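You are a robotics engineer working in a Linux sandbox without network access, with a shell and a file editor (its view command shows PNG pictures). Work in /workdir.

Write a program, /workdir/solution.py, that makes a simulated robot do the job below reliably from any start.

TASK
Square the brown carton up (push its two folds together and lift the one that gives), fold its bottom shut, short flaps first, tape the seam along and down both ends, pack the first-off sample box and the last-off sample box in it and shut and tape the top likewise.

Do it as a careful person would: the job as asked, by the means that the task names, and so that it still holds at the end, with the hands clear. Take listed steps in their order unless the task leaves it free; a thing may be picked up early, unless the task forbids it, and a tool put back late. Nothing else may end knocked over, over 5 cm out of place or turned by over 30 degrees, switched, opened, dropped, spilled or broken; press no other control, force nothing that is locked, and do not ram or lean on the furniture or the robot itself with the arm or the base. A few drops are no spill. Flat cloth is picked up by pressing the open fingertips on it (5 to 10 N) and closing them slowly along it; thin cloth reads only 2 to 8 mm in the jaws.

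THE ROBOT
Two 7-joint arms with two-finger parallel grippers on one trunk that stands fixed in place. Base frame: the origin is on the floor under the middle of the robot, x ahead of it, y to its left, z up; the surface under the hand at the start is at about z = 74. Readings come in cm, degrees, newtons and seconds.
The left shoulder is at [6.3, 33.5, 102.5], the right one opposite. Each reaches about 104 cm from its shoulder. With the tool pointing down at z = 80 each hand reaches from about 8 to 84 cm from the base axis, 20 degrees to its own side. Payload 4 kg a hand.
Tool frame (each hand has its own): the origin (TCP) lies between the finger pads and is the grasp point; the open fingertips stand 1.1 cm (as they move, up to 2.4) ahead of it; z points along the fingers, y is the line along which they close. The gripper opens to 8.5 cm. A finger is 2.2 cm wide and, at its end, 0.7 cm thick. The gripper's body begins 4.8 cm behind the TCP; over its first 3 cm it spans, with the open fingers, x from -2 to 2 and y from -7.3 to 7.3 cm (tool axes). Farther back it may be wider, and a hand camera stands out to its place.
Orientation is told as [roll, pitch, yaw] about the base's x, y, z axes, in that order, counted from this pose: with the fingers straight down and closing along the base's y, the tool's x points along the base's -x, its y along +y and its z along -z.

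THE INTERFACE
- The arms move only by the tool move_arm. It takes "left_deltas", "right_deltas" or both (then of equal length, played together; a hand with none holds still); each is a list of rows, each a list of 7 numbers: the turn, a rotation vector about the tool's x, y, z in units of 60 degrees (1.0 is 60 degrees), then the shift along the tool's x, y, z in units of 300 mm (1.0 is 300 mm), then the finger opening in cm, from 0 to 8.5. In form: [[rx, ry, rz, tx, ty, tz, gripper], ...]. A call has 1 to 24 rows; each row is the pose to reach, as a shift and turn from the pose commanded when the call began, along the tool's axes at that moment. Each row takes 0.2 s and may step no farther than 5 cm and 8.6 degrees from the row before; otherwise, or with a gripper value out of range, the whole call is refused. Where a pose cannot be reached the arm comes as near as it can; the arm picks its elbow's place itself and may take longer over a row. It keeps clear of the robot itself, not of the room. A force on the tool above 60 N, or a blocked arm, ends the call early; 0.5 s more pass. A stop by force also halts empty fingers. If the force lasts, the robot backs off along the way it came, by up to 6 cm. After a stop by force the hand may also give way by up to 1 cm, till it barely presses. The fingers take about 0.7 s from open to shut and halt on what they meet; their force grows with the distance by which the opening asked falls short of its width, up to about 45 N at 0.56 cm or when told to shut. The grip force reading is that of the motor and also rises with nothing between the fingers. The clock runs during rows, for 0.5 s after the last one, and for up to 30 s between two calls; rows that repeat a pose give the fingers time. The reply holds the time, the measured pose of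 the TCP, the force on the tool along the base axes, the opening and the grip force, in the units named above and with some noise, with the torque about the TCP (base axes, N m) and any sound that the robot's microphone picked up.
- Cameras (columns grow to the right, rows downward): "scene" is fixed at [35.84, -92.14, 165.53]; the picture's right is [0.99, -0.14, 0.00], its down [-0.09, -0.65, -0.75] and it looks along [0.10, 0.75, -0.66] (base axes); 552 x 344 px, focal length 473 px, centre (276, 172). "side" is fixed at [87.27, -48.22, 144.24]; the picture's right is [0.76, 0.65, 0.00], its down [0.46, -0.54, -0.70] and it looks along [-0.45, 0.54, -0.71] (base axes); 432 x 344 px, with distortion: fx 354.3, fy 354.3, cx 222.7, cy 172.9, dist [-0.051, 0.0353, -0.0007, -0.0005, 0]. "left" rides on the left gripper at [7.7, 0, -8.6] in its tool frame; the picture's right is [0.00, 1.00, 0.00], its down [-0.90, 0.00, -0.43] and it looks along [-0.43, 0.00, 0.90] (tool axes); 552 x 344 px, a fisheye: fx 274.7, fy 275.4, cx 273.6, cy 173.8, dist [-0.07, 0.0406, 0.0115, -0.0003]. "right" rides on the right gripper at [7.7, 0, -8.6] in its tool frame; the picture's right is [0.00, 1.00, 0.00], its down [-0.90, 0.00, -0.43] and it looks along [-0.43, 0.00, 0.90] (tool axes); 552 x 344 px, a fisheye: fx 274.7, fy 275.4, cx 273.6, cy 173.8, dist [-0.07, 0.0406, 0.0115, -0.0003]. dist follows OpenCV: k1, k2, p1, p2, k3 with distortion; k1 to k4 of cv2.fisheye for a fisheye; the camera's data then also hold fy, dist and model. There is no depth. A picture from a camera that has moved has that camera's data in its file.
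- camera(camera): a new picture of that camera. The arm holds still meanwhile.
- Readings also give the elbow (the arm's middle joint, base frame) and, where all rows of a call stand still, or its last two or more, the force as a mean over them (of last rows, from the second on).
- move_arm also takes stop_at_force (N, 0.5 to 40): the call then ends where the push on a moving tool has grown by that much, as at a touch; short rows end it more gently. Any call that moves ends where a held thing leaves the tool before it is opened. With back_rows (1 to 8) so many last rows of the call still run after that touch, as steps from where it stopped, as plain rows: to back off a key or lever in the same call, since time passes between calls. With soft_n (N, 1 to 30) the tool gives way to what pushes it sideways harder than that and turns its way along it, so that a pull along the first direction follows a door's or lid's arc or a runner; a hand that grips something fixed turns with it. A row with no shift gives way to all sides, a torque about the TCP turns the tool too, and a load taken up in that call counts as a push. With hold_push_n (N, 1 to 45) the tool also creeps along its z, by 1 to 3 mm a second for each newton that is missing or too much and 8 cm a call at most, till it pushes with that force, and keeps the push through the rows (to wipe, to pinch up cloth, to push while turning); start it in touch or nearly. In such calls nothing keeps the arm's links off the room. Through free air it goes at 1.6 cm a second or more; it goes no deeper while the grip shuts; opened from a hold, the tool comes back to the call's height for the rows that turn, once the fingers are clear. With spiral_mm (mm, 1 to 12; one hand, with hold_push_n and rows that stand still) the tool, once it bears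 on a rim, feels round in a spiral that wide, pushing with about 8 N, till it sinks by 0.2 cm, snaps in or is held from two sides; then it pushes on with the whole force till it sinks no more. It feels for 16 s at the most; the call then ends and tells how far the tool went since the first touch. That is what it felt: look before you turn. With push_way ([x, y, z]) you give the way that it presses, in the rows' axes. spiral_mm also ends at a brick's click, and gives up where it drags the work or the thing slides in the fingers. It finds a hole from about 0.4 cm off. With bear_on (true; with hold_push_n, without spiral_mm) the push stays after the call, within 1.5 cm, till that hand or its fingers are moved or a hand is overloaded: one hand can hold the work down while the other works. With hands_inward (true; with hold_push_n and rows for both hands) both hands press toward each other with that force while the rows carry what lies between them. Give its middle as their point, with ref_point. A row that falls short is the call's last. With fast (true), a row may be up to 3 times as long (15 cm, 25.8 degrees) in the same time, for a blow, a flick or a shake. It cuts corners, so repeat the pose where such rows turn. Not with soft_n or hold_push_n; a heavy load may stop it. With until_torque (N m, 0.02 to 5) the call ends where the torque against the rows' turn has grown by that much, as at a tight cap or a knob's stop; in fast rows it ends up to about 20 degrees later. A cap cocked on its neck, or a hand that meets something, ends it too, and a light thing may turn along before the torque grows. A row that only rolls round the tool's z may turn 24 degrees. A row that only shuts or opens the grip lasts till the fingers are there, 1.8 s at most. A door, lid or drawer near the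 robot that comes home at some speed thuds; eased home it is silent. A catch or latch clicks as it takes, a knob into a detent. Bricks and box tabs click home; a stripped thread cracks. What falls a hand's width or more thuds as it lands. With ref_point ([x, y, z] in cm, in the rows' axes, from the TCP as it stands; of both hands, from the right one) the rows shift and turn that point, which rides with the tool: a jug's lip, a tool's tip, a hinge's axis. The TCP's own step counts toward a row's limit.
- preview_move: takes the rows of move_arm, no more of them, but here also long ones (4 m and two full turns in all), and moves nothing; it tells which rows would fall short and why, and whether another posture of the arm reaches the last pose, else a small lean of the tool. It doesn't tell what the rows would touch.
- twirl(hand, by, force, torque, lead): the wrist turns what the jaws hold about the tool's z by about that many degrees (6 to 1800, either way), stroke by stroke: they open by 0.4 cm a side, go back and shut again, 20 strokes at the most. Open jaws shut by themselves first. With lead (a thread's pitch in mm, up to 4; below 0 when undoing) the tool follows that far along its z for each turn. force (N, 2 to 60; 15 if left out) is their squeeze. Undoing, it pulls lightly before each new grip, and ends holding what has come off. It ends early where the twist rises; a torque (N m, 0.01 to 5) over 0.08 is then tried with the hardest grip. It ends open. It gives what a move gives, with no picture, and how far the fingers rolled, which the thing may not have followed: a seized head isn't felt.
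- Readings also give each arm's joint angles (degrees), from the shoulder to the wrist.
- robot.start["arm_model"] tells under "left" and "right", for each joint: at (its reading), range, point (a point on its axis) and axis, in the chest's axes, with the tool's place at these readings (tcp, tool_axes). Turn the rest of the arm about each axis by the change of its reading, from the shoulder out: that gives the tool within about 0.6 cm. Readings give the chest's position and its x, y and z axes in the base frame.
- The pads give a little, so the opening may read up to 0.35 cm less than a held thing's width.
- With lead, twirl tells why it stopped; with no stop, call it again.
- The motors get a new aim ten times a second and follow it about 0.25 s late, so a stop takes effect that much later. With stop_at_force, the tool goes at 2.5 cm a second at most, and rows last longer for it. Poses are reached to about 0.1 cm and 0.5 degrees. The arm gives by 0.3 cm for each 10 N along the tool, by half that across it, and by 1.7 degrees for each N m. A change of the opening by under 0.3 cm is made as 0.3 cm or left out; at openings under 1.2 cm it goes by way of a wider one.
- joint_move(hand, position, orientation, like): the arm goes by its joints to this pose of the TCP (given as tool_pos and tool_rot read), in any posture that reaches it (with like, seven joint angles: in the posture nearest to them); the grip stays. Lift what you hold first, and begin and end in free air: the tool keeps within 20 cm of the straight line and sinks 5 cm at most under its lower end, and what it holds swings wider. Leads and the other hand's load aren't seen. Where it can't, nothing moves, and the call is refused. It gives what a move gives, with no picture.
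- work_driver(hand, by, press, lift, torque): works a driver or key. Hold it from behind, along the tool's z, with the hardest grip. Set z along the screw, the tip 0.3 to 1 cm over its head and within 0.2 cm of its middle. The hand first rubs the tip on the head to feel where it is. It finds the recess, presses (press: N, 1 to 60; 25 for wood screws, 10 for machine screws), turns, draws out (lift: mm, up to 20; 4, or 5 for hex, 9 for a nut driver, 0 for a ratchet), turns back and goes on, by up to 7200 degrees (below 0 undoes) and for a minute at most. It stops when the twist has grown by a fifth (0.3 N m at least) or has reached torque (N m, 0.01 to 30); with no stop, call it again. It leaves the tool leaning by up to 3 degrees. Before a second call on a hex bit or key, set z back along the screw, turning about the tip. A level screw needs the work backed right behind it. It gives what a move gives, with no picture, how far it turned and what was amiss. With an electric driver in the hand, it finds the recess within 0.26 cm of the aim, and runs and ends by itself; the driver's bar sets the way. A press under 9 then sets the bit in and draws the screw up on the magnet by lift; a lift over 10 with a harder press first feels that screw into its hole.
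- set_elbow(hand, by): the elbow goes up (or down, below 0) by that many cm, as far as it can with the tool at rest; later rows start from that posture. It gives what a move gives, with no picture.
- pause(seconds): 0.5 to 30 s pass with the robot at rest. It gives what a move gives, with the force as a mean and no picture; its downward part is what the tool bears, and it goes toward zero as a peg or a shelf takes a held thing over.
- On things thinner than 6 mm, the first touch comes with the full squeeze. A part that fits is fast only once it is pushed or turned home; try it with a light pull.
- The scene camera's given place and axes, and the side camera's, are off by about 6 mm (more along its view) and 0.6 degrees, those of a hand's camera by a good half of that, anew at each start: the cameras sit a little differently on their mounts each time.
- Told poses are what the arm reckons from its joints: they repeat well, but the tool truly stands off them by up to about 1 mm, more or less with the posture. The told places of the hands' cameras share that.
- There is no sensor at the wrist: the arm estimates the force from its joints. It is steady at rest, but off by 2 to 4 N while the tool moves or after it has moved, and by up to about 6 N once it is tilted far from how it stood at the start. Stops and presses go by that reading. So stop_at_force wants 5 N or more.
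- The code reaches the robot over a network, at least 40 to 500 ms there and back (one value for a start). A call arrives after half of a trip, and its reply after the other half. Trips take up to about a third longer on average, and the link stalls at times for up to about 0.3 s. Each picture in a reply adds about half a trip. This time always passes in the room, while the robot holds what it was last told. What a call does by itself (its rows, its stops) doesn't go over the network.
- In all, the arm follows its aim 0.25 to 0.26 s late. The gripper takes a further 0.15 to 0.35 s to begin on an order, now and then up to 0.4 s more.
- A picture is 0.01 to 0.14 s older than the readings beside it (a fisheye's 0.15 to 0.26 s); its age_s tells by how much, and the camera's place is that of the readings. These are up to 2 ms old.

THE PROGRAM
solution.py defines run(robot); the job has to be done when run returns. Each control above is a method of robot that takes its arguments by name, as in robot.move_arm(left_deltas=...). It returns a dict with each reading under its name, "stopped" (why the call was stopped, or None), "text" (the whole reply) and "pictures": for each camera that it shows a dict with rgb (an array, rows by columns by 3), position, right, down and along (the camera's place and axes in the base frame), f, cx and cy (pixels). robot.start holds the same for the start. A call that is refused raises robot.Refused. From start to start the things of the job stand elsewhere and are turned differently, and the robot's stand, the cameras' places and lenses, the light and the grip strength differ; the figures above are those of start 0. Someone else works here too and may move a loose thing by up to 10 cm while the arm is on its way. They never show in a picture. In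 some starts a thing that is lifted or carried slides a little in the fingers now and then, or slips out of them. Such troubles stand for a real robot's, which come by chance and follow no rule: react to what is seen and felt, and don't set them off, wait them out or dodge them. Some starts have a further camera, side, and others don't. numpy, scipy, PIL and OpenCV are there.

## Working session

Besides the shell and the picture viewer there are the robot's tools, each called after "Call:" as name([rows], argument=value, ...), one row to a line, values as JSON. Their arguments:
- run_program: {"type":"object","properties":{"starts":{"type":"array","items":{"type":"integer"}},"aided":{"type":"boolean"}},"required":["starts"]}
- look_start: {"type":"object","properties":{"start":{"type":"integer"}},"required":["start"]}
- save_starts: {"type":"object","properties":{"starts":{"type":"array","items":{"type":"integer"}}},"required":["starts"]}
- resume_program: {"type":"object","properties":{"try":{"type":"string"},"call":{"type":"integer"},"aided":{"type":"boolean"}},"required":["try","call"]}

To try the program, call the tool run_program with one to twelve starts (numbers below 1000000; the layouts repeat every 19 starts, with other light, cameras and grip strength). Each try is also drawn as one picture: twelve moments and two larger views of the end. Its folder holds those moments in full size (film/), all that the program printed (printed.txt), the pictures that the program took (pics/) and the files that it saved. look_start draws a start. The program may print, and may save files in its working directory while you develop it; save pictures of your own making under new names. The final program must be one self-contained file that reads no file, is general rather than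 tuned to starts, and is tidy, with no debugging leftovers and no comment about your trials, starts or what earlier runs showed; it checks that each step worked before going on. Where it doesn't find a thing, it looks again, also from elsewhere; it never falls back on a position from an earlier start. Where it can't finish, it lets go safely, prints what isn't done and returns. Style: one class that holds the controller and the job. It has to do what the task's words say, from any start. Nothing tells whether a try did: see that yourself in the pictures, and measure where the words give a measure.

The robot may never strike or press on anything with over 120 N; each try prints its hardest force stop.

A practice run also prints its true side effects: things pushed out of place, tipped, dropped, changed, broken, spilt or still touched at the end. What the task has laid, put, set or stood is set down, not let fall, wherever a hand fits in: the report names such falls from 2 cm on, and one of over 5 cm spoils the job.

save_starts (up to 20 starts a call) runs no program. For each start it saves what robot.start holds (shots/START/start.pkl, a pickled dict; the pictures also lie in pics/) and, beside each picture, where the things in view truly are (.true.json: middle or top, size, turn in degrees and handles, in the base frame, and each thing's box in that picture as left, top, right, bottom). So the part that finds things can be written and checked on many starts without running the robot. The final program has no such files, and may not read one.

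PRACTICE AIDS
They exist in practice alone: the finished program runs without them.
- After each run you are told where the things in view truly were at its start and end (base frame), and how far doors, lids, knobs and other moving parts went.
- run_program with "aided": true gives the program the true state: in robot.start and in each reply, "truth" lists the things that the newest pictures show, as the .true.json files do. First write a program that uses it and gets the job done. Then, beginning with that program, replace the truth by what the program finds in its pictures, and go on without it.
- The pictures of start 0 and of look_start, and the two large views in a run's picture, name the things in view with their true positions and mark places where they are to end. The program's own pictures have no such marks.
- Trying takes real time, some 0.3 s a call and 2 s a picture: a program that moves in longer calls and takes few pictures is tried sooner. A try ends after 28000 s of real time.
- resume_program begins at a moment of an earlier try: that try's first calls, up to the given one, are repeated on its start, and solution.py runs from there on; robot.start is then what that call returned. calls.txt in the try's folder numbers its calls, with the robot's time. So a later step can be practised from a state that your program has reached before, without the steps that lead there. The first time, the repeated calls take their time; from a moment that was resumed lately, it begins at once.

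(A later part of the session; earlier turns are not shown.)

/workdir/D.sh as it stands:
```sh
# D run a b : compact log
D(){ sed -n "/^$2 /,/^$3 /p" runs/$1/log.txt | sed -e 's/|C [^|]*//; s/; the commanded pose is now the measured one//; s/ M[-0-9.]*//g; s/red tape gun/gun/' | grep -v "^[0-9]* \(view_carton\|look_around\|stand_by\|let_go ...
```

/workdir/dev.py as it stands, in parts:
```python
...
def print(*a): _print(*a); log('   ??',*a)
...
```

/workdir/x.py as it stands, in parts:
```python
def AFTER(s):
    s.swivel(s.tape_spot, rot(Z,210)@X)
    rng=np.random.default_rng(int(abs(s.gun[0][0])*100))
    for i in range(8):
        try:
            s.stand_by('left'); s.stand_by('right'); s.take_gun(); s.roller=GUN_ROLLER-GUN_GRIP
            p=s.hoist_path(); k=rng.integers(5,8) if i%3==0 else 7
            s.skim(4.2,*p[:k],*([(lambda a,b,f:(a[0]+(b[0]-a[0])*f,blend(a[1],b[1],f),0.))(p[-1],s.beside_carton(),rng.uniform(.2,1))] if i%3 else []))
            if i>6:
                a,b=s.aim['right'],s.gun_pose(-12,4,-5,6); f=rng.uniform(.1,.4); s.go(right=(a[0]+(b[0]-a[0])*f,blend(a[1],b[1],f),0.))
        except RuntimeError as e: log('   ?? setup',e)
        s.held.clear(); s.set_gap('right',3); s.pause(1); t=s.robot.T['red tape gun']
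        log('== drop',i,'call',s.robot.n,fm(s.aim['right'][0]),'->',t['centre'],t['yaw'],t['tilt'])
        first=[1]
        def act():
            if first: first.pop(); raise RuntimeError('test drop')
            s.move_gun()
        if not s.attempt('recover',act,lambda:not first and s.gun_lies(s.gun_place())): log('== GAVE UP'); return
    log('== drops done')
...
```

View /workdir/v/m.png

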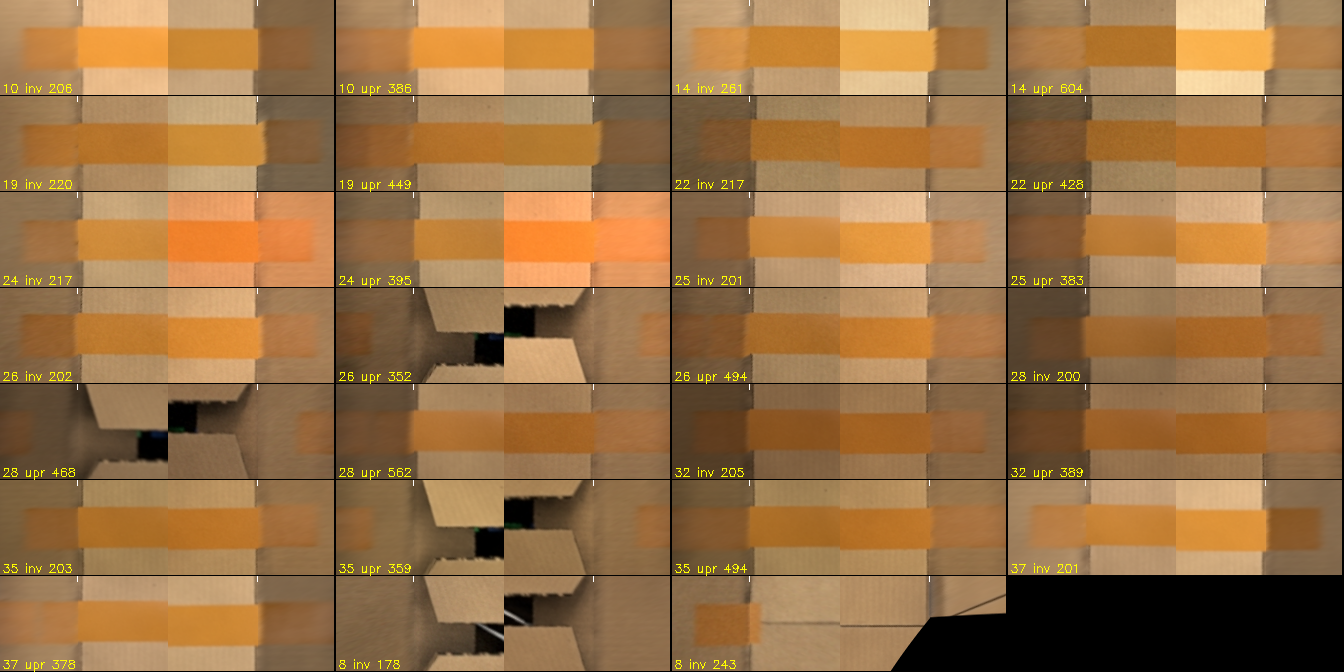

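```bash
cd /workdir && source D.sh; D 043_start8 150 305 175 | head -120
```

```text
150 take_gun:1135 t373 |r 43.7,-45.6,77.7 F-1,-0,1 g2.21 || r -16,36,4,116,-5,28,34
   #hub 152 7.85,-2.91,-2.00 22.8 4.3,-1.8,0.8
153 skim:1144 t376 |r 43.6,-45.7,79.1 F-0,-2,-4 g2.21 || r -16,34,4,115,-4,30,34 |||G 47.4,-43.1,78.2 11.0 1
154 skim:1148 t382 |r 45.0,-41.0,79.2 F0,-1,-4 g2.21 || r 16,39,40,116,-40,39,-70 |||G 44.3,-45.6,78.2 -120.0 3
155 skim:1148 t387 |r 43.9,-32.1,105.7 F-4,0,-2 g2.21 || r -42,42,2,111,-63,104,-23 |||G 45.9,-31.1,101.2 78.0 97
156 skim:1148 t389 |r 43.0,-25.0,114.1 F-5,-1,-4 g2.21 || r -40,34,-11,106,-63,105,-39 |||G 44.7,-23.6,109.7 90.0 97
157 tape:1243 t392 |r 56.6,7.1,112.7 F-6,-3,-4 g2.21 || r 5,65,-22,44,-67,100,-69 |||G 57.8,9.4,108.3 88.0 97
   #hub 159 8.05,-2.96,-0.70 22.9 4.5,-1.8,1.4
   ?? While trying to tape the bottom: the tape gun has slid in the fingers.
161 lay_gun:1152 t402 |r 45.1,-41.1,103.1 F-3,-1,-3 g2.21 || r -49,28,5,110,-58,87,-37 |||G 46.1,-42.7,97.9 -121.0 73
162 lay_gun:1152 t405 |r 45.1,-41.1,79.3 F-1,0,-1 g2.21 || r 3,35,20,115,-20,33,-89 |||G 44.0,-46.3,78.1 -120.0 5
   @@ 163 gun [44.0, -46.3, 78.1] -120.0 -> [48.5, -42.9, 77.8] 11.0 4
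163 skim:1148 t411 |r 43.8,-45.6,79.3 F-1,0,-4 g2.21 || r -31,36,-18,114,20,32,11 |||G 48.5,-42.9,77.8 11.0 4
164 skim:1148 t412 |r 43.7,-45.6,79.3 F-1,0,-3 g2.21 || r -31,36,-18,114,19,32,11 |||G 48.4,-42.9,77.8 11.0 4
   @@ 165 gun [48.4, -42.9, 77.8] 11.0 -> [48.3, -42.9, 76.9] 11.0 0
165 lay_gun:1154 t414 |r 43.6,-45.7,78.0 F-1,1,-1 g2.21 || r -31,37,-17,116,20,30,11 |||G 48.3,-42.9,76.9 11.0 0
   >> 165 lay_gun:1154 stopped in row 7 (right hand): the force on the tool changed by as much as was asked; the commanded pose now lies on the row's line, as far along as the
166 lay_gun:1154 t416 |r 43.7,-45.7,78.0 F-1,-0,0 g4.55 || r -31,37,-17,115,20,30,11
167 lay_gun:1155 t418 |r 43.8,-45.7,93.7 F-0,-1,-0 g4.55 || r -37,21,-24,104,10,57,20
   #gun 186 True q0.89 48.6,-43.2 right way up err 0.25,-0.24 0.4 tilt 0
188 hold_seam:1054 t471 |l 41.0,-0.5,103.1 F1,-0,-1 g7.05 || l 14,42,-74,80,51,93,24
189 hold_seam:1054 t473 |l 40.1,-1.8,102.0 F1,0,-1 g7.05 || l 16,47,-81,81,59,98,58
190 hold_seam:1055 t478 |l 39.9,-2.0,93.7 F2,1,17 g3.48 || l 17,52,-77,90,63,89,50
191 take_gun:1121 t482 |r 45.0,-45.7,101.6 F-2,-0,0 g4.63 || r -45,20,-36,93,12,72,17
192 take_gun:1122 t484 |r 45.0,-45.7,93.6 F-1,-1,-1 g4.63 || r -44,25,-36,102,17,59,13
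   #gun 194 True q0.96 48.3,-42.8 right way up err -0.09,0.18 -0.2 tilt 0
195 take_gun:1126 t490 |r 44.6,-45.4,83.7 F-3,-0,0 g4.63 || r -38,33,-29,110,24,42,6
   #gun 197 True q0.97 48.2,-42.8 right way up err -0.24,0.16 0.0 tilt 0
198 take_gun:1133 t496 |r 44.6,-45.3,77.7 F-2,0,1 g4.63 || r -35,40,-25,113,30,33,0
199 take_gun:1135 t498 |r 44.5,-45.3,77.7 F-2,0,1 g2.21 || r -35,40,-25,113,30,33,0
   #hub 201 7.80,-2.86,-2.10 22.5 4.2,-1.8,0.7
202 skim:1144 t501 |r 44.6,-45.4,79.2 F-1,-1,-4 g2.21 || r -36,38,-26,112,29,36,2 |||G 48.5,-42.8,78.2 11.0 1
203 skim:1148 t506 |r 45.1,-41.1,79.1 F-0,-0,-4 g2.21 || r -5,35,10,115,-11,31,-98 |||G 44.4,-45.6,78.1 -120.0 3
204 skim:1148 t512 |r 44.1,-32.1,105.5 F-3,-2,-3 g2.21 || r -65,47,-32,110,-54,84,-35 |||G 46.0,-31.5,101.2 85.0 93
205 skim:1148 t514 |r 43.3,-24.9,114.1 F-5,-2,-3 g2.21 || r -57,40,-38,105,-56,92,-47 |||G 45.0,-23.8,109.7 96.0 93
206 tape:1243 t517 |r 56.8,6.8,112.3 F-5,-3,-4 g2.21 || r -1,68,-40,44,-51,93,-73 |||G 58.1,8.7,108.1 67.0 93
   #hub 208 7.90,-2.96,-1.40 22.8 4.4,-1.8,1.1
209 tape:1248 t520 |r 56.9,5.4,105.5 F-7,-3,-3 g2.21 || r -2,72,-39,47,-50,93,-66 |||G 58.1,7.4,101.2 67.0 93
210 tape:1250 t522 |r 55.7,4.7,105.5 F-6,-5,-4 g2.21 || r -4,71,-39,52,-50,92,-64 |||G 57.0,6.6,101.3 67.0 93
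211 press:480 t523 |r 55.5,4.6,105.5 F-6,-2,-2 g2.21 || r -4,70,-39,53,-50,91,-63 |||G 56.8,6.6,101.3 65.0 93
212 press:480 t524 |r 55.4,4.6,105.6 F-5,-2,-4 g2.21 || r -4,70,-39,53,-50,91,-63 |||G 56.7,6.5,101.3 63.0 93
213 tape:1252 t526 |r 54.6,4.1,105.6 F-2,0,-4 g2.29 || r -6,69,-39,56,-50,90,-60 |||G 56.1,6.2,101.4 54.0 93
   >> 213 tape:1252 heard: rip
214 tape:1253 t529 |r 54.2,3.9,110.3 F-3,-0,-4 g2.31 || r -6,66,-42,56,-50,90,-65 |||G 55.7,6.0,106.2 53.0 94
   >> 214 tape:1253 heard: rip, rip, rip
215 tape:1255 t531 |r 53.8,3.7,110.8 F-4,-1,0 g2.31 || r -7,65,-42,57,-50,90,-65 |||G 55.3,5.8,106.7 54.0 94
216 tape:1255 t532 |r 53.8,3.7,111.0 F-4,-0,-2 g2.29 || r -7,65,-42,57,-50,90,-66 |||G 55.3,5.8,106.8 55.0 94
217 tape:1261 t533 |r 52.6,2.9,111.1 F-1,-0,-2 g2.44 || r -9,63,-42,61,-50,89,-63 |||G 54.3,5.2,107.0 47.0 94
218 press:480 t535 |r 52.6,2.9,111.0 F-3,-2,2 g2.44 || r -9,63,-42,61,-50,89,-63 |||G 54.4,5.2,107.0 47.0 94
219 press:480 t536 |r 52.5,2.9,111.0 F-1,-2,6 g2.44 || r -9,63,-42,61,-50,89,-62 |||G 54.3,5.1,107.0 47.0 94
220 tape:1263 t537 |r 50.8,1.9,110.8 F-1,0,5 g2.83 || r -11,61,-42,67,-51,88,-62 |||G 52.9,4.3,107.1 41.0 94
221 hold_side:1065 t540 |l 39.9,-1.9,96.8 F-0,1,-2 g3.59 || l 16,50,-79,87,61,92,53 |||G 51.8,3.6,105.6 97.0 94
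   >> 221 hold_side:1065 heard: snap
222 hold_side:1066 t541 |l 36.0,5.0,98.9 F1,-0,-2 g3.59 || l 5,44,-87,100,56,90,50 |||G 51.8,3.6,105.6 97.0 94
223 hold_side:1067 t544 |l 39.3,6.3,97.8 F-1,1,-1 g8.48 || l -16,67,-116,112,72,88,136 |||G 51.8,3.6,105.6 97.0 94
224 hold_side:1068 t546 |l 40.3,4.5,93.1 F-0,-0,-1 g8.48 || l -13,71,-110,114,79,85,134 |||G 51.8,3.6,105.6 98.0 94
225 press:480 t547 |l 40.3,4.5,92.5 F-1,0,-1 g8.48 || l -13,71,-109,115,79,85,134 |||G 51.8,3.6,105.6 98.0 94
226 press:480 t548 |l 40.4,4.5,92.0 F-1,-1,-0 g8.48 || l -13,72,-108,115,80,84,133 |||G 51.8,3.6,105.6 98.0 94
227 press:480 t550 |l 40.3,4.6,91.5 F-0,0,-2 g8.48 || l -13,72,-108,116,81,84,133 |||G 51.8,3.6,105.6 98.0 94
228 press:480 t551 |l 40.4,4.5,91.1 F-0,1,-2 g8.48 || l -13,72,-108,116,81,84,133 |||G 51.8,3.6,105.6 98.0 94
   ?? While trying to tape the bottom: there is nothing to press on.
   @@ 230 gun [51.8, 3.6, 113.7] 96.0 -> [55.2, -29.9, 76.8] -136.0 176
230 lay_gun:1152 t556 |r 43.5,-28.6,111.8 F-5,-2,-1 g0.00 || r -62,42,-37,107,-55,90,-43 |||G 55.2,-29.9,76.8 -136.0 176
   >> 230 lay_gun:1152 heard: thud / stopped in row 12 (right hand): the held thing left the tool
   ?? While trying to tape the bottom: the tape gun is not in the fingers.
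238 joint_move left -2,10,1,92,0,77,-87
   @@ 240 leaflet [80.7, -1.5, 87.3] -98.0 -> [81.2, -1.5, 87.3] -97.0 0
   #gun 251 True q0.43,0.62,0.46,0.40 55.4,-29.9 upside down err 0.16,-0.07 -0.4 tilt 176
252 drag_gun:1188 t630 |r 52.6,-32.4,104.5 F-0,-2,-1 g0.00 || r -20,25,-33,78,14,80,-102
253 drag_gun:1189 t639 |r 52.6,-32.4,83.4 F-2,-2,-1 g0.00 || r -17,39,-27,99,22,47,-110
254 press:480 t640 |r 52.7,-32.4,83.0 F0,-1,0 g0.00 || r -17,39,-27,99,23,47,-111
255 press:480 t642 |r 52.7,-32.4,82.7 F-0,-1,0 g0.00 || r -16,40,-26,99,23,46,-111
256 press:480 t643 |r 52.7,-32.4,82.4 F-1,-1,-1 g0.00 || r -17,40,-27,100,24,46,-112
257 press:480 t644 |r 52.7,-32.5,82.3 F-2,-2,5 g0.00 || r -17,40,-27,100,24,46,-112
258 press:480 t645 |r 52.7,-32.5,82.3 F-2,-2,7 g0.00 || r -17,40,-27,100,24,46,-112
   @@ 259 gun [55.2, -29.9, 76.8] -136.0 -> [46.9, -45.0, 76.9] -135.0 180
259 drag_gun:1192 t650 |r 44.1,-47.8,82.2 F1,2,8 g0.00 || r -42,35,-29,111,25,40,-92
   @@ 260 gun [46.9, -45.0, 76.9] -135.0 -> [47.1, -44.9, 76.7] -135.0 176
   #gun 268 True q0.41,0.72,0.54,0.47 47.0,-45.1 upside down err -0.08,-0.19 -1.2 tilt 176
269 take_gun:1121 t695 |r 48.8,-40.9,101.7 F-2,-0,-1 g4.60 || r -31,22,-29,88,11,73,-136
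270 take_gun:1122 t696 |r 48.8,-40.9,93.7 F-2,-1,-0 g4.60 || r -29,26,-26,97,13,60,-138
   #gun 272 True q0.81 47.5,-44.7 upside down err 0.43,0.20 -2.1 tilt 176
273 take_gun:1126 t700 |r 49.4,-40.6,89.7 F-0,-1,-1 g4.60 || r -28,30,-26,100,15,54,-141
   #gun 275 True q0.81 47.4,-44.8 upside down err 0.35,0.11 -2.1 tilt 176
276 take_gun:1133 t710 |r 57.9,-37.4,76.9 F-1,0,0 g4.60 || r -17,49,-20,90,21,45,-149
277 take_gun:1135 t712 |r 57.9,-37.4,76.9 F-1,0,1 g2.21 || r -17,49,-20,90,21,45,-149
   @@ 278 gun [47.2, -45.0, 76.7] -137.0 -> [47.1, -45.0, 77.4] -137.0 177
278 skim:1144 t714 |r 57.9,-37.4,79.2 F-1,-2,-2 g2.21 || r -17,47,-20,89,20,47,-148 |||G 47.1,-45.0,77.4 -137.0 177
279 skim:1148 t719 |r 44.9,-41.1,103.0 F-4,1,-4 g2.21 || r -98,81,-79,111,-17,50,-72 |||G 44.9,-37.6,89.8 61.0 82
280 turn_gun_ove:1163 t725 |r 32.7,-62.1,89.0 F-2,-1,-0 g2.21 || r -105,60,-64,93,13,69,-77 |||G 37.8,-50.4,81.8 59.0 21
   @@ 281 gun [37.8, -50.4, 81.8] 59.0 -> [36.2, -52.8, 77.3] 60.0 6
281 turn_gun_ove:1163 t728 |r 31.2,-64.8,78.1 F-2,0,6 g2.21 || r -83,46,-42,111,39,41,-102 |||G 36.2,-52.8,77.3 60.0 6
282 turn_gun_ove:1164 t729 |r 31.2,-64.8,77.2 F-3,-2,7 g2.21 || r -82,47,-41,111,40,39,-103 |||G 36.2,-52.9,77.3 60.0 6
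   @@ 283 gun [36.2, -52.9, 77.3] 60.0 -> [36.5, -52.9, 76.9] 59.0 0
283 turn_gun_ove:1164 t732 |r 31.2,-64.8,77.2 F-1,-0,2 g4.60 || r -82,46,-41,111,40,39,-103
   #gun 292 True q0.87 36.7,-52.9 right way up err 0.15,0.02 0.4 tilt 0
293 take_gun:1121 t758 |r 36.0,-57.3,101.7 F-1,-2,0 g4.60 || r -86,56,-108,96,54,101,40
294 take_gun:1122 t760 |r 35.9,-57.3,93.6 F-1,-1,0 g4.60 || r -86,63,-102,106,61,93,36
   #gun 296 True q0.96 36.2,-52.9 right way up err -0.27,0.03 -0.4 tilt 0
297 take_gun:1126 t766 |r 35.5,-57.4,83.7 F-0,-1,-1 g4.60 || r -85,71,-93,114,71,85,30
   #gun 299 True q0.97 36.1,-52.9 right way up err -0.40,0.00 0.1 tilt 0
300 take_gun:1133 t772 |r 35.5,-57.2,77.7 F-2,-0,1 g4.60 || r -84,76,-86,117,79,81,27
301 take_gun:1135 t774 |r 35.5,-57.3,77.7 F-2,-1,1 g2.21 || r -84,76,-87,117,79,81,27
302 skim:1144 t776 |r 35.5,-57.4,79.2 F-3,-1,-5 g2.21 || r -84,75,-88,116,78,82,28 |||G 36.2,-52.8,78.3 58.0 2
303 skim:1148 t778 |r 43.6,-45.6,79.2 F-2,-1,-6 g2.21 || r -63,70,-82,114,74,75,-36 |||G 47.5,-43.0,78.2 11.0 2
304 lay_gun:1154 t781 |r 43.7,-45.6,77.8 F-2,-1,-1 g2.21 || r -62,71,-80,114,76,73,-37 |||G 47.5,-43.0,76.9 11.0 0
305 lay_gun:1154 t783 |r 43.7,-45.6,77.7 F-3,-1,-1 g4.55 || r -62,71,-80,114,76,74,-38
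```

```bash
cd /workdir && f(){ sed -n "/^$2 /,/^$3 /p" runs/$1/log.txt | grep -v '>>' | sed -e 's/ W[-0-9]* B/ B/; s/ T[-0-9,]* || [rl] [-0-9,]*//' | cut -c1-170; }; f 043_start8 206 222; echo; grep -n "#hub" runs/043_start*/log.txt | sed 's/runs.043_//; s/.log.txt:[0-9]*://' | awk '{printf "%s %s %s %s %s | ", $1,$3,$4,$5,$6; if (NR%2==0) print ""}'; echo; n=$(grep "tape:1243" runs/043_start10/log.txt | head -1 | awk '{print $1}'); f 043_start10 $n $((n+18))
```

```text
206 tape:1243 t517 |r 56.8,6.8,112.3 F-5,-3,-4 g2.21 M0.34 |C 39.2,6.1,86.1 y-149 t90 B90,90,90,90 |||G 58.1,8.7,108.1 67.0 93
   #hub 208 7.90,-2.96,-1.40 22.8 4.4,-1.8,1.1
209 tape:1248 t520 |r 56.9,5.4,105.5 F-7,-3,-3 g2.21 M0.25 |C 39.2,6.0,86.1 y-149 t90 B90,90,90,90 |||G 58.1,7.4,101.2 67.0 93
210 tape:1250 t522 |r 55.7,4.7,105.5 F-6,-5,-4 g2.21 M0.34 |C 39.2,6.0,86.1 y-149 t90 B90,90,90,90 |||G 57.0,6.6,101.3 67.0 93
211 press:480 t523 |r 55.5,4.6,105.5 F-6,-2,-2 g2.21 M0.50 |C 39.2,6.0,86.1 y-149 t90 B90,90,90,90 |||G 56.8,6.6,101.3 65.0 93
212 press:480 t524 |r 55.4,4.6,105.6 F-5,-2,-4 g2.21 M0.66 |C 39.2,6.0,86.1 y-149 t90 B90,90,90,90 |||G 56.7,6.5,101.3 63.0 93
213 tape:1252 t526 |r 54.6,4.1,105.6 F-2,0,-4 g2.29 M1.02 |C 39.2,6.0,86.1 y-149 t90 B90,90,90,90 |||G 56.1,6.2,101.4 54.0 93
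214 tape:1253 t529 |r 54.2,3.9,110.3 F-3,-0,-4 g2.31 M0.83 |C 39.2,6.0,86.1 y-149 t90 B90,90,90,90 |||G 55.7,6.0,106.2 53.0 94
215 tape:1255 t531 |r 53.8,3.7,110.8 F-4,-1,0 g2.31 M0.74 |C 39.2,6.0,86.1 y-149 t90 B90,90,90,90 |||G 55.3,5.8,106.7 54.0 94
216 tape:1255 t532 |r 53.8,3.7,111.0 F-4,-0,-2 g2.29 M0.63 |C 39.2,6.0,86.1 y-149 t90 B90,90,90,90 |||G 55.3,5.8,106.8 55.0 94
217 tape:1261 t533 |r 52.6,2.9,111.1 F-1,-0,-2 g2.44 M1.22 |C 39.2,6.0,86.1 y-149 t90 B90,90,90,90 |||G 54.3,5.2,107.0 47.0 94
218 press:480 t535 |r 52.6,2.9,111.0 F-3,-2,2 g2.44 M1.09 |C 39.2,6.0,86.1 y-149 t90 B90,90,90,90 |||G 54.4,5.2,107.0 47.0 94
219 press:480 t536 |r 52.5,2.9,111.0 F-1,-2,6 g2.44 M1.16 |C 39.2,6.0,86.1 y-149 t90 B90,90,90,90 |||G 54.3,5.1,107.0 47.0 94
220 tape:1263 t537 |r 50.8,1.9,110.8 F-1,0,5 g2.83 M1.54 |C 39.2,6.0,86.1 y-149 t90 B90,90,90,90 |||G 52.9,4.3,107.1 41.0 94
221 hold_side:1065 t540 |l 39.9,-1.9,96.8 F-0,1,-2 g3.59 M0.11 |C 23.3,-2.6,86.1 y-152 t90 B90,90,90,90 |||G 51.8,3.6,105.6 97.0 94
222 hold_side:1066 t541 |l 36.0,5.0,98.9 F1,-0,-2 g3.59 M0.02 |C 23.3,-2.6,86.1 y-152 t90 B90,90,90,90 |||G 51.8,3.6,105.6 97.0 94

start10 152 7.70,-2.56,-1.90 29.9 4.4,-1.8,0.8 | start10 159 7.65,-2.56,-1.95 30.4 4.4,-1.8,0.7 | 
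start10 336 7.65,-2.56,-2.05 29.8 4.3,-1.8,0.7 | start10 343 7.65,-2.56,-2.00 29.4 4.4,-1.7,0.6 | 
start14 152 7.95,-2.66,-1.70 39.7 4.0,-1.7,0.8 | start14 213 7.90,-2.66,-1.75 39.9 3.9,-1.7,0.8 | 
start14 220 8.40,-2.56,-1.35 39.6 4.6,-1.7,0.8 | start14 390 7.85,-2.61,-1.75 39.6 3.9,-1.6,0.8 | 
start14 496 7.95,-2.71,-1.75 40.2 3.9,-1.7,0.8 | start14 556 7.90,-2.66,-1.75 39.7 3.8,-1.7,0.8 | 
start14 563 7.80,-2.56,-1.55 40.1 4.0,-1.7,0.8 | start19 169 7.75,-2.61,-2.10 34.2 3.9,-1.7,0.9 | 
start19 176 7.60,-2.71,-2.00 34.8 4.0,-1.7,0.7 | start19 399 7.70,-2.61,-2.15 35.0 3.9,-1.7,0.8 | 
start19 406 7.60,-2.66,-2.10 34.9 4.0,-1.7,0.6 | start22 166 7.75,-2.71,-1.75 43.3 4.2,-1.8,0.8 | 
start22 173 7.60,-2.76,-1.70 43.0 4.3,-1.8,0.8 | start22 377 7.85,-2.66,-1.75 43.3 4.2,-1.8,0.9 | 
start22 384 7.60,-2.76,-1.70 42.7 4.3,-1.7,0.9 | start24 167 7.95,-2.76,-2.05 36.2 4.2,-1.8,0.8 | 
start24 174 7.85,-2.71,-1.85 35.4 4.2,-1.7,0.8 | start24 345 7.85,-2.76,-1.90 35.2 4.1,-1.7,0.9 | 
start24 352 7.80,-2.66,-1.70 36.1 4.1,-1.8,1.0 | start25 151 7.85,-2.81,-1.90 43.4 4.2,-1.8,0.9 | 
start25 158 7.65,-2.91,-1.85 43.9 4.2,-1.7,0.9 | start25 331 7.65,-2.81,-1.95 44.0 4.0,-1.7,0.8 | 
start25 338 7.45,-2.91,-1.90 43.7 4.1,-1.8,0.8 | start26 153 7.95,-2.71,-1.70 27.6 4.3,-1.7,1.0 | 
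start26 160 7.85,-2.76,-1.50 28.3 4.2,-1.7,1.1 | start26 332 8.00,-2.71,-1.70 27.7 4.3,-1.7,1.0 | 
start26 442 7.75,-2.76,-1.75 28.3 4.1,-1.7,0.9 | start26 448 7.75,-2.81,-1.20 27.6 4.1,-1.8,1.1 | 
start28 151 7.85,-2.71,-1.75 42.5 4.2,-1.8,0.8 | start28 158 7.90,-2.66,-1.70 42.9 4.1,-1.7,0.8 | 
start28 444 8.00,-2.71,-1.80 42.8 4.3,-1.8,0.8 | start28 512 7.65,-2.71,-1.85 42.2 4.0,-1.8,0.7 | 
start28 518 8.15,-2.66,-1.55 42.9 4.3,-1.7,0.8 | start32 153 7.85,-2.41,-1.75 40.4 4.4,-1.8,0.8 | 
start32 160 7.70,-2.51,-1.75 40.8 4.4,-1.7,0.8 | start32 335 7.85,-2.41,-1.75 40.5 4.4,-1.8,0.8 | 
start32 341 7.65,-2.51,-1.75 41.3 4.4,-1.8,0.8 | start35 150 7.70,-2.71,-1.80 26.9 4.2,-1.8,0.8 | 
start35 157 8.05,-2.61,-1.55 26.2 4.6,-1.7,1.0 | start35 333 7.80,-2.71,-1.85 26.4 4.3,-1.8,0.8 | 
start35 340 7.70,-2.71,0.00 26.8 4.3,-1.7,2.5 | start35 382 7.85,-2.76,-1.80 26.6 4.4,-1.8,0.8 | 
start35 442 7.70,-2.71,-1.80 27.2 4.3,-1.8,0.8 | start35 449 7.75,-2.66,-1.20 27.4 4.4,-1.7,1.2 | 
start37 151 8.05,-2.91,-1.90 38.0 4.4,-1.7,0.7 | start37 158 7.95,-2.96,-1.85 37.9 4.3,-1.7,0.8 | 
start37 330 7.75,-2.86,-1.80 37.5 4.1,-1.8,0.8 | start37 336 7.60,-2.91,-1.75 38.0 4.0,-1.8,0.9 | 
start8 152 7.85,-2.91,-2.00 22.8 4.3,-1.8,0.8 | start8 159 8.05,-2.96,-0.70 22.9 4.5,-1.8,1.4 | 
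start8 201 7.80,-2.86,-2.10 22.5 4.2,-1.8,0.7 | start8 208 7.90,-2.96,-1.40 22.8 4.4,-1.8,1.1 | 

157 tape:1243 t413 |r 56.6,6.8,112.9 F2,1,-5 g2.20 M-0.05 |C 39.6,6.1,86.1 y-150 t90 B90,90,90,90 |||G 58.0,8.6,108.7 31.0 90
   #hub 159 7.65,-2.56,-1.95 30.4 4.4,-1.8,0.7
160 tape:1248 t417 |r 56.2,6.6,105.8 F-0,2,-7 g2.20 M-0.16 |C 39.6,6.1,86.1 y-150 t90 B90,90,90,90 |||G 57.6,8.4,101.6 30.0 90
161 tape:1250 t419 |r 55.0,6.0,105.8 F2,3,-6 g2.20 M-0.07 |C 39.6,6.1,86.1 y-150 t90 B90,90,90,90 |||G 56.5,7.7,101.6 31.0 90
162 press:480 t420 |r 54.8,5.9,105.8 F2,3,-7 g2.20 M0.10 |C 39.6,6.1,86.1 y-150 t90 B90,90,90,90 |||G 56.3,7.6,101.7 31.0 90
163 press:480 t421 |r 54.7,5.8,105.9 F2,3,-6 g2.20 M0.47 |C 39.6,6.1,86.1 y-150 t90 B90,90,90,90 |||G 56.2,7.6,101.7 31.0 90
164 press:480 t422 |r 54.8,5.9,105.8 F2,3,-6 g2.20 M0.18 |C 39.6,6.1,86.1 y-150 t90 B90,90,90,90 |||G 56.3,7.6,101.6 31.0 90
165 press:480 t424 |r 54.8,5.8,105.8 F3,3,-6 g2.20 M0.31 |C 39.6,6.1,86.1 y-150 t90 B90,90,90,90 |||G 56.3,7.6,101.7 31.0 90
166 tape:1252 t426 |r 54.0,5.3,105.9 F5,6,-6 g2.23 M0.91 |C 39.5,6.0,86.1 y-150 t90 B90,90,90,90 |||G 55.7,7.2,101.7 32.0 90
167 tape:1253 t429 |r 53.5,5.2,110.7 F2,4,-3 g2.29 M0.32 |C 39.5,6.0,86.1 y-150 t90 B90,90,90,90 |||G 55.1,7.0,106.5 32.0 90
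168 tape:1255 t431 |r 53.2,5.0,110.9 F3,4,-5 g2.29 M0.51 |C 39.5,6.0,86.1 y-150 t90 B90,90,90,90 |||G 54.9,6.8,106.8 32.0 90
169 tape:1255 t432 |r 53.2,5.0,111.3 F2,4,-2 g2.23 M0.36 |C 39.5,6.0,86.1 y-150 t90 B90,90,90,90 |||G 54.7,6.7,107.1 32.0 90
170 tape:1255 t433 |r 53.1,4.9,111.4 F1,3,-6 g2.20 M-0.06 |C 39.5,6.0,86.1 y-150 t90 B90,90,90,90 |||G 54.6,6.7,107.2 32.0 90
171 tape:1261 t435 |r 51.8,4.1,111.5 F2,2,-6 g2.20 M-0.06 |C 39.5,6.0,86.1 y-150 t90 B90,90,90,90 |||G 53.2,5.8,107.3 32.0 90
172 press:480 t436 |r 51.7,4.2,111.3 F1,2,0 g2.20 M-0.13 |C 39.5,6.0,86.1 y-150 t90 B90,90,90,90 |||G 53.2,5.9,107.1 32.0 90
173 press:480 t438 |r 51.7,4.2,111.3 F2,1,2 g2.20 M-0.09 |C 39.5,6.0,86.1 y-150 t90 B90,90,90,90 |||G 53.1,5.9,107.1 31.0 90
174 tape:1263 t440 |r 50.0,3.2,111.2 F1,3,1 g2.20 M-0.06 |C 39.5,6.0,86.1 y-150 t90 B90,90,90,90 |||G 51.2,4.8,106.9 31.0 90
175 hold_side:1065 t441 |l 40.0,-1.7,97.3 F-1,-1,-0 g3.51 M0.17 |C 39.5,6.0,86.1 y-150 t90 B90,90,90,90 |||G 51.2,4.8,106.9 31.0 90
```

```bash
cd /workdir && source D.sh; D 043_start8 305 400 200 | grep -v "^ *#gun" | head -42; cat show.py; cat vt.py
```

```text
305 lay_gun:1154 t783 |r 43.7,-45.6,77.7 F-3,-1,-1 g4.55 || r -62,71,-80,114,76,74,-38
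306 lay_gun:1155 t785 |r 43.6,-45.6,93.7 F-2,-2,-1 g4.55 || r -66,58,-96,104,57,87,-28
314 swivel:962 t801 |l 38.6,-2.7,101.0 F-0,-0,-1 g6.01 |r 14.3,-15.6,100.6 F-1,0,1 g6.03 || l 31,28,-23,78,6,76,-81 r -63,24,-159,134,28,65,-80
315 swivel:963 t805 |l 38.7,-2.8,91.8 F-0,-0,0 g6.01 |r 14.3,-15.6,93.2 F-1,-2,-1 g6.03 || l 32,33,-21,88,8,61,-82 r -44,18,-141,145,38,49,-95
   >> 315 swivel:963 right hand out of reach, approached as far as the arm can: row 5 (row 5: joint 4 at its end (1 is at the shoulder); short by 1.7 cm and 0.0 degrees)
   !q 315 swivel:963 right -44,18,-141,145,38,49,-95
   ?? While trying to tape the bottom: a hand cannot reach where it has to go.
   !q 316 let_go:1303 right -44,18,-141,145,38,49,-95
323 joint_move right -3,10,-0,92,0,77,-87
336 swivel:962 t856 |l 38.6,-2.7,100.9 F-1,1,-0 g6.01 |r 14.2,-15.7,100.5 F-2,0,0 g6.03 || l 30,28,-24,79,7,76,-81 r 4,-41,-34,133,-22,64,0
337 swivel:963 t860 |l 38.7,-2.7,91.8 F-1,1,0 g6.01 |r 14.2,-15.6,93.0 F-1,0,2 g6.03 || l 30,34,-24,88,10,61,-83 r 2,-34,-47,145,-27,45,-3
   >> 337 swivel:963 right hand out of reach, approached as far as the arm can: row 5 (row 5: joint 4 at its end (1 is at the shoulder); short by 1.6 cm and 0.0 degrees)
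   !q 337 swivel:963 right 2,-34,-47,145,-27,45,-3
   ?? While trying to tape the bottom: a hand cannot reach where it has to go.
   !q 338 let_go:1303 right 2,-34,-47,145,-27,45,-3
357 swivel:962 t907 |l 38.6,-2.8,100.9 F-2,1,0 g6.01 |r 14.3,-15.5,100.5 F-1,0,0 g6.03 || l 28,29,-28,78,10,76,-83 r -18,-51,-33,133,-32,76,23
358 swivel:963 t912 |l 38.7,-2.7,91.7 F-0,0,-0 g6.01 |r 14.3,-15.5,92.9 F-1,-1,-0 g6.03 || l 29,34,-26,88,12,62,-84 r -20,-50,-43,145,-41,62,28
   >> 358 swivel:963 right hand out of reach, approached as far as the arm can: row 5 (row 5: joint 4 at its end (1 is at the shoulder); short by 1.5 cm and 0.0 degrees)
   !q 358 swivel:963 right -20,-50,-43,145,-41,62,28
   ?? While trying to tape the bottom: a hand cannot reach where it has to go.
   !q 359 let_go:1303 right -20,-50,-43,145,-41,62,28
366 joint_move right -5,10,-2,93,0,77,-88
379 swivel:962 t967 |l 38.7,-2.8,101.0 F0,1,-1 g6.01 |r 14.4,-15.8,100.6 F-0,-0,0 g6.03 || l 27,30,-30,78,10,77,-84 r 5,-40,-33,133,-21,64,-1
380 swivel:963 t972 |l 38.6,-2.8,91.8 F0,-0,0 g6.01 |r 14.3,-15.8,93.0 F-3,-0,1 g6.03 || l 28,34,-28,88,13,62,-86 r 2,-34,-46,145,-26,45,-2
   >> 380 swivel:963 right hand out of reach, approached as far as the arm can: row 5 (row 5: joint 4 at its end (1 is at the shoulder); short by 1.6 cm and 0.0 degrees)
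   !q 380 swivel:963 right 2,-34,-46,145,-26,45,-2
   ?? While trying to tape the bottom: a hand cannot reach where it has to go.
   !q 381 let_go:1303 right 2,-34,-46,145,-26,45,-2
400 swivel:962 t1020 |l 38.7,-2.8,100.8 F-0,-0,-0 g6.01 |r 14.3,-15.6,100.5 F-2,-0,-0 g6.03 || l 25,30,-33,78,12,76,-86 r -19,-51,-33,133,-32,76,24
#!/usr/bin/env python3
# show.py cols scale files... (pkl or png) -> v/m.png
import sys,pickle,cv2,numpy as np
cols=int(sys.argv[1]); sc=float(sys.argv[2]); ims=[]
for f in sys.argv[3:]:
    if f.endswith('.pkl'): im=cv2.imdecode(pickle.load(open(f,'rb'))['pic']['rgb'],1)[...,::-1].copy()
    else: im=cv2.imread(f)
    im=cv2.resize(im,None,fx=sc,fy=sc,interpolation=cv2.INTER_AREA if sc<1 else cv2.INTER_CUBIC)
    cv2.putText(im,'/'.join(f.split('/')[-2:])[-26:-4],(3,12),0,.42,(0,255,255),1); ims.append(im)
h=max(i.shape[0] for i in ims); w=max(i.shape[1] for i in ims); rows=-(-len(ims)//cols)
M=np.zeros((h*rows,w*cols,3),np.uint8)
for k,i in enumerate(ims): M[k//cols*h:k//cols*h+i.shape[0],k%cols*w:k%cols*w+i.shape[1]]=i
cv2.imwrite('/workdir/v/m.png',M)
import time,sys,pickle,glob
exec(open('/workdir/job.py').read())
def load(f):
    p=pickle.load(open(f,'rb')); v=p['pic']; v['rgb']=cv2.imdecode(v['rgb'],1); st=p['state']
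    v['frame']=np.transpose([v['right'],v['down'],v['along']]); v['raw']=np.array(v['position']); v['position']=v['raw']+v['frame']@st['mount'][p['hand']]
    c=st['cast'].get(p['hand']); v.update(colour_masks(v['rgb'],table_colour(v) if c is None else c)); p['f']=f
    return p
def pics(run): return [load(f) for f in sorted(glob.glob('/workdir/runs/%s/p[0-9]*.pkl'%run))]
def paint(v,shape=None):
    im=v['rgb'].copy()//2
    for k,c in dict(card=(190,140,80),tape=(255,160,0),red=(255,0,0),green=(0,255,0),blue=(0,0,255)).items(): im[v[k]]=c
    if shape is not None: cv2.drawContours(im,cv2.findContours(silhouette(v,shape),cv2.RETR_LIST,cv2.CHAIN_APPROX_NONE)[0],-1,(255,255,255),1)
    return im
def mont(ims,cols,sc=.75):
    ims=[cv2.resize(i,None,fx=sc,fy=sc,interpolation=cv2.INTER_AREA) for i in ims]; ims+=[ims[0]*0]*(-len(ims)%cols)
    cv2.imwrite('/workdir/v/m.png',np.vstack([np.hstack(ims[i:i+cols]) for i in range(0,len(ims),cols)])[...,::-1])
```

```bash
cd /workdir && cat > t10.py <<'E'
import glob,re,sys
for d in [d for a in sys.argv[1:] for d in sorted(glob.glob('/workdir/runs/%s*'%a))]:
    L=[l for l in open(d+'/log.txt') if re.match(r'\d+ ',l) or '#hub' in l]
    for i,l in enumerate(L):
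        if '#hub' in l and ' tape:' in L[i+1] and ' tape:' in L[i+2]:
            f=lambda l:(l.split()[1],float(re.search(r' g([\d.]+)',l).group(1)),float(re.search(r' M(\S+)',l).group(1)))
            _,g0,m0=f(L[i+1]); n0=int(L[i+1].split()[1].split(':')[1]); out=[]
            for x in L[i+2:i+26]:
                if 'hold_side' in x or '#' in x: break
                w,g,m=f(x)
                if w.startswith('tape'):
                    k=int(w.split(':')[1])-n0
                    if k>=4: out.append('%s%d/%d'%({4:'in ',5:'up ',7:'',13:'| ',15:''}.get(k,'?'),round((g-g0)*100),round((m-m0)*100)))
            print(d[14:].replace('start',''),'F%.0f'%float(l.split()[3]),*out)
E
python3 t10.py 043 037
```

```text
043_10 F30 in 3/107 up 9/48 9/67 3/52 0/10 | 0/10 0/10
043_10 F29 in 3/108 up 3/56 3/49 0/4 | 0/-4 0/7
043_14 F40 in 0/110 up 3/28 3/10 | 0/0 0/-15
043_14 F40 in 3/158 up 3/51 3/36 | 0/3 0/-9
043_19 F35 in 4/110 up 4/43 4/51 0/1 | 0/6 0/-4
043_19 F35 in 4/115 up 4/53 0/26 | 0/4 0/14
043_22 F43 in 3/135 up 3/58 3/77 3/43 | 0/0 0/-6
043_22 F43 in 3/133 up 3/69 3/100 3/50 0/11 | 0/6 0/-3
043_24 F35 in 4/126 up 4/51 4/58 0/17 | 0/1 0/4
043_24 F36 in 4/135 up 4/58 0/15 | 0/-4 0/8
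043_25 F44 in 0/111 up 4/45 4/71 4/29 | 0/5 0/-8
043_25 F44 in 4/136 up 4/80 4/50 0/7 | 0/6 0/6
043_26 F28 in 8/92 up 10/66 8/50 8/43 | 0/-5 0/-10
043_26 F28 in 8/81 up 4/50 0/5 | 0/-12 0/-7
043_28 F43 in 0/122 up 3/51 3/38 | 0/1 0/-9
043_28 F43 in 3/130 up 3/40 0/4 | 0/16 0/-4
043_32 F41 in 0/126 up 3/57 3/91 3/72 0/38 | 0/-3 0/16
043_32 F41 in 0/129 up 3/70 3/85 3/53 0/24 | 0/21 0/2
043_35 F26 in 3/79 up 13/28 9/21 | 0/-5 0/-1
043_35 F27 in 3/85 up 13/32 9/56 9/49 0/-4 | 0/10 0/-8
043_37 F38 in 0/105 up 5/60 5/59 0/37 | 0/-12 0/-7
043_37 F38 in 5/112 up 5/47 0/-15 | 0/-4 0/-9
043_8 F23 in 8/77 up 10/58 10/49 8/38 | 23/97 62/129Traceback (most recent call last):
  File "/workdir/t10.py", line 14, in <module>
    print(d[14:].replace('start',''),'F%.0f'%float(l.split()[3]),*out)
                                             ~~~~~^^^^^^^^^^^^^^
ValueError: could not convert string to float: 'q0.99'
```

```bash
cd /workdir && source D.sh; D 043_start26 330 347 150; echo; D 043_start28 444 460 150; echo; D 043_start14 388 398 150;  D 043_start14 432 452 150 | grep -v '!q'; ./show.py 2 1 runs/043_start26/p33[5-9]_right.pkl runs/043_start28/p45[0-3]_right.pkl
```

```text
330 take_gun:1135 t776 |r 43.5,-50.2,77.9 F-0,2,0 g2.21 || r -13,38,17,113,-19,32,47
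   #hub 332 8.00,-2.71,-1.70 27.7 4.3,-1.7,1.0
333 skim:1144 t779 |r 43.5,-50.2,79.4 F-1,2,-6 g2.21 || r -12,36,18,113,-18,34,45 |||G 47.7,-48.2,78.4 4.0 0
334 skim:1148 t785 |r 44.9,-41.1,81.0 F1,1,-6 g2.21 || r 19,39,50,118,-50,46,-57 |||G 44.4,-45.6,79.6 -120.0 6
335 skim:1148 t790 |r 43.0,-24.9,107.4 F2,-2,-4 g2.21 || r -33,40,-2,108,-61,104,-28 |||G 44.6,-23.6,91.6 108.0 92
336 tape:1243 t793 |r 56.6,7.0,105.6 F4,-1,-5 g2.21 || r 6,68,-15,47,-69,101,-61 |||G 59.1,8.3,90.2 -14.0 86
   ?? While trying to tape the top: the tape gun does not sit right in the fingers.
   @@ 340 gun [59.1, 8.1, 98.3] -14.0 -> [58.7, -8.6, 76.7] 53.0 176
340 lay_gun:1152 t799 |r 48.0,-13.2,109.7 F4,-1,-2 g0.00 || r -19,44,-10,96,-68,100,-38 |||G 58.7,-8.6,76.7 53.0 176
   >> 340 lay_gun:1152 stopped in row 8 (right hand): the held thing left the tool
   ?? While trying to tape the top: the tape gun is not in the fingers.
   @@ 347 leaflet [77.4, -10.8, 87.3] -94.0 -> [78.8, -11.1, 87.3] -97.0 0


388 take_gun:1135 t967 |r 54.3,-51.5,77.7 F-1,0,-0 g2.21 || r -11,47,16,91,-17,45,68
   #hub 390 7.85,-2.61,-1.75 39.6 3.9,-1.6,0.8
391 skim:1144 t970 |r 54.4,-51.5,79.2 F-0,0,-5 g2.21 || r -11,45,17,90,-16,47,67 |||G 56.7,-48.1,78.4 33.0 0
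392 skim:1148 t975 |r 45.7,-41.1,79.2 F2,0,-4 g2.21 || r 21,43,49,115,-48,44,-39 |||G 47.0,-45.2,78.4 -96.0 0
393 skim:1148 t981 |r 44.7,-38.7,96.7 F1,1,-2 g2.21 || r -49,54,5,111,-65,100,-11 |||G 46.6,-38.8,92.8 -140.0 90
394 skim:1148 t984 |r 42.9,-25.0,107.4 F1,0,1 g0.00 || r -34,41,-2,109,-62,105,-27 |||G 51.5,-20.9,78.9 -178.0 90
   >> 394 skim:1148 heard: thud / stopped in row 6 (right hand): the held thing left the tool
   ?? While trying to tape the top: the tape gun is not in the fingers.
```

View /workdir/v/m.png

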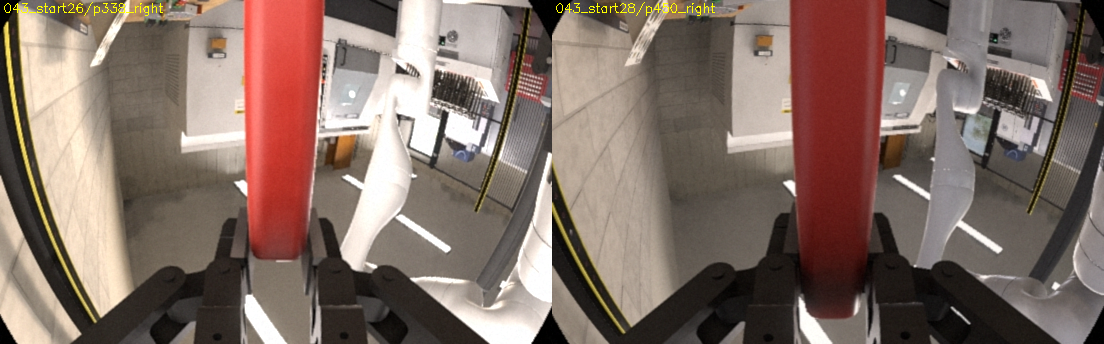

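```bash
cd /workdir && sed -n '/^394 /,/^49[0-9] /p' runs/043_start14/log.txt | sed -e 's/|C [^|]*//; s/; the commanded pose is now the measured one//; s/ M[-0-9.]*//g; s/red tape gun/gun/' | grep -v "^[0-9]* \(view_carton\|look_around\|stand_by\)\|#box\|#carton\|!q\| press" | cut -c1-150 | head -40;  sed -n '/^249 /,/^30[0-9] /p' runs/043_start28/log.txt | grep '#box\|@@' | head -5
```

```text
394 skim:1148 t984 |r 42.9,-25.0,107.4 F1,0,1 g0.00 || r -34,41,-2,109,-62,105,-27 |||G 51.5,-20.9,78.9 -178.0 90
   >> 394 skim:1148 heard: thud / stopped in row 6 (right hand): the held thing left the tool
   ?? While trying to tape the top: the tape gun is not in the fingers.
395 let_go:1303 t986 |r 42.9,-25.0,107.4 F1,0,1 g2.01 || r -34,41,-2,109,-61,105,-27
396 let_go:1305 t987 |r 42.9,-29.1,109.4 F2,0,2 g2.01 || r -43,41,-9,103,-58,106,-34
397 let_go:1303 t989 |l 40.1,-2.0,87.1 F-4,0,8 g3.67 || l 38,37,-28,96,39,56,66
398 let_go:1305 t991 |l 39.1,-2.5,92.7 F-3,1,2 g3.60 || l 37,32,-30,92,35,64,70
399 let_go:1306 t992 |l 39.1,-2.5,101.7 F-2,-2,0 g3.60 || l 36,27,-32,83,30,76,77
   #gun 414 True q0.57,0.42,0.49,0.74 51.2,-20.6 on its roll err -0.26,0.26 1.1 tilt 90
415 drag_gun:1188 t1048 |r 47.6,-20.5,104.4 F1,1,-1 g0.00 || r 1,19,-22,85,7,77,-113
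416 drag_gun:1189 t1056 |r 47.6,-20.9,88.4 F1,1,1 g0.00 || r 3,29,-19,103,12,50,-117
422 drag_gun:1192 t1068 |r 44.7,-43.9,87.0 F0,4,10 g0.00 || r -30,27,-18,110,11,45,-84
423 drag_gun:1192 t1069 |r 44.2,-47.8,87.0 F2,4,8 g0.00 || r -35,28,-18,108,11,45,-78
   #gun 432 True q0.44,0.41,0.41,0.54 47.7,-47.8 on its roll err -0.46,-0.19 -0.3 tilt 90
433 tip_gun:1176 t1103 |r 55.1,-47.5,103.7 F1,0,-0 g6.53 || r -24,49,-33,41,27,115,6
434 tip_gun:1177 t1114 |r 55.1,-47.5,78.7 F1,-0,-0 g6.53 || r -27,62,-32,65,31,82,-3
435 tip_gun:1178 t1117 |r 55.2,-47.4,78.7 F2,0,-0 g3.40 || r -27,62,-32,65,31,82,-3
436 skim:1144 t1118 |r 55.1,-47.5,79.0 F0,1,-4 g3.40 || r -28,61,-32,66,31,81,-3 |||G 48.1,-47.8,79.2 -178.0 90
437 skim:1148 t1124 |r 50.8,-54.2,80.7 F0,-0,-4 g3.40 || r -45,41,-16,100,-7,36,-84 |||G 54.7,-48.5,80.2 57.0 94
438 skim:1148 t1127 |r 51.6,-53.5,83.1 F2,0,-4 g3.40 || r -36,72,-8,38,-11,111,-116 |||G 56.2,-48.6,81.4 33.0 45
439 tip_gun:1180 t1129 |r 51.5,-53.5,81.9 F0,0,-3 g3.40 || r -36,73,-8,39,-11,110,-115 |||G 56.1,-48.6,80.3 33.0 45
440 tip_gun:1180 t1131 |r 51.5,-53.5,81.9 F0,1,-0 g6.53 || r -36,73,-8,39,-11,110,-115
441 tip_gun:1181 t1133 |r 52.7,-55.2,84.3 F1,-0,0 g6.53 || r -38,76,-20,28,-2,118,-120
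   >> 441 tip_gun:1181 right hand out of reach, approached as far as the arm can: row 2 (row 2: joint 6 at its end (1 is at the shoulder); short by 0.
   ?? While trying to tape the top: a hand cannot reach where it has to go.
442 let_go:1303 t1134 |r 52.7,-55.2,84.3 F1,-0,0 g6.53 || r -39,76,-20,28,-2,118,-120
443 let_go:1305 t1135 |r 52.7,-55.4,84.7 F2,0,0 g6.53 || r -39,76,-20,28,-2,117,-120
   >> 443 let_go:1305 right hand out of reach, approached as far as the arm can: row 1 (row 1: joint 6 at its end (1 is at the shoulder); short by 0.5
444 let_go:1303 t1138 |l 45.0,6.0,108.7 F-1,2,0 g8.53 || l 37,22,4,71,-2,87,-123
445 let_go:1305 t1140 |l 45.0,6.0,114.7 F-2,2,0 g8.53 || l 37,23,4,59,-2,98,-123
446 let_go:1306 t1141 |r 52.8,-55.5,86.0 F0,1,0 g6.53 || r -38,74,-18,28,-4,118,-120
   >> 446 let_go:1306 right hand out of reach, approached as far as the arm can: row 1 (row 1: joint 6 at its end (1 is at the shoulder); short by 2.2
   @@ 449 leaflet [76.2, -5.7, 87.3] -102.0 -> [80.8, -5.9, 87.3] -88.0 0
   #gun 460 True q0.89 57.2,-51.1 right way up err 0.05,0.22 -0.2 tilt 0
461 take_gun:1121 t1172 |r 53.8,-54.1,101.7 F1,-1,0 g4.59 || r -45,36,-41,69,23,82,25
462 take_gun:1122 t1173 |r 53.8,-54.0,93.7 F1,-0,-0 g4.59 || r -45,40,-38,79,25,70,22
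   #gun 464 True q0.96 57.4,-51.1 right way up err 0.20,0.23 -0.3 tilt 0
465 take_gun:1126 t1180 |r 53.9,-54.1,83.7 F0,0,0 g4.59 || r -44,47,-35,86,30,57,18
   #gun 467 True q0.98 57.5,-51.1 right way up err 0.31,0.18 -0.0 tilt 0
468 take_gun:1133 t1185 |r 53.9,-54.0,77.7 F2,0,-0 g4.59 || r -42,52,-32,89,34,50,15
   #box 267 green True 44.1,14.3 False err 0.01,-0.14 -0.8 tilt 0
   #box 267 blue True 57.1,28.9 False err -0.01,-0.08 -2.8 tilt 0
   #box 271 green True 44.2,14.2 False err 0.13,-0.19 -0.1 tilt 0
   #box 274 green True 44.3,14.2 False err 0.23,-0.22 -0.3 tilt 0
   #box 285 green True 44.5,28.9 False err 0.07,-0.11 0.3 tilt 0
```

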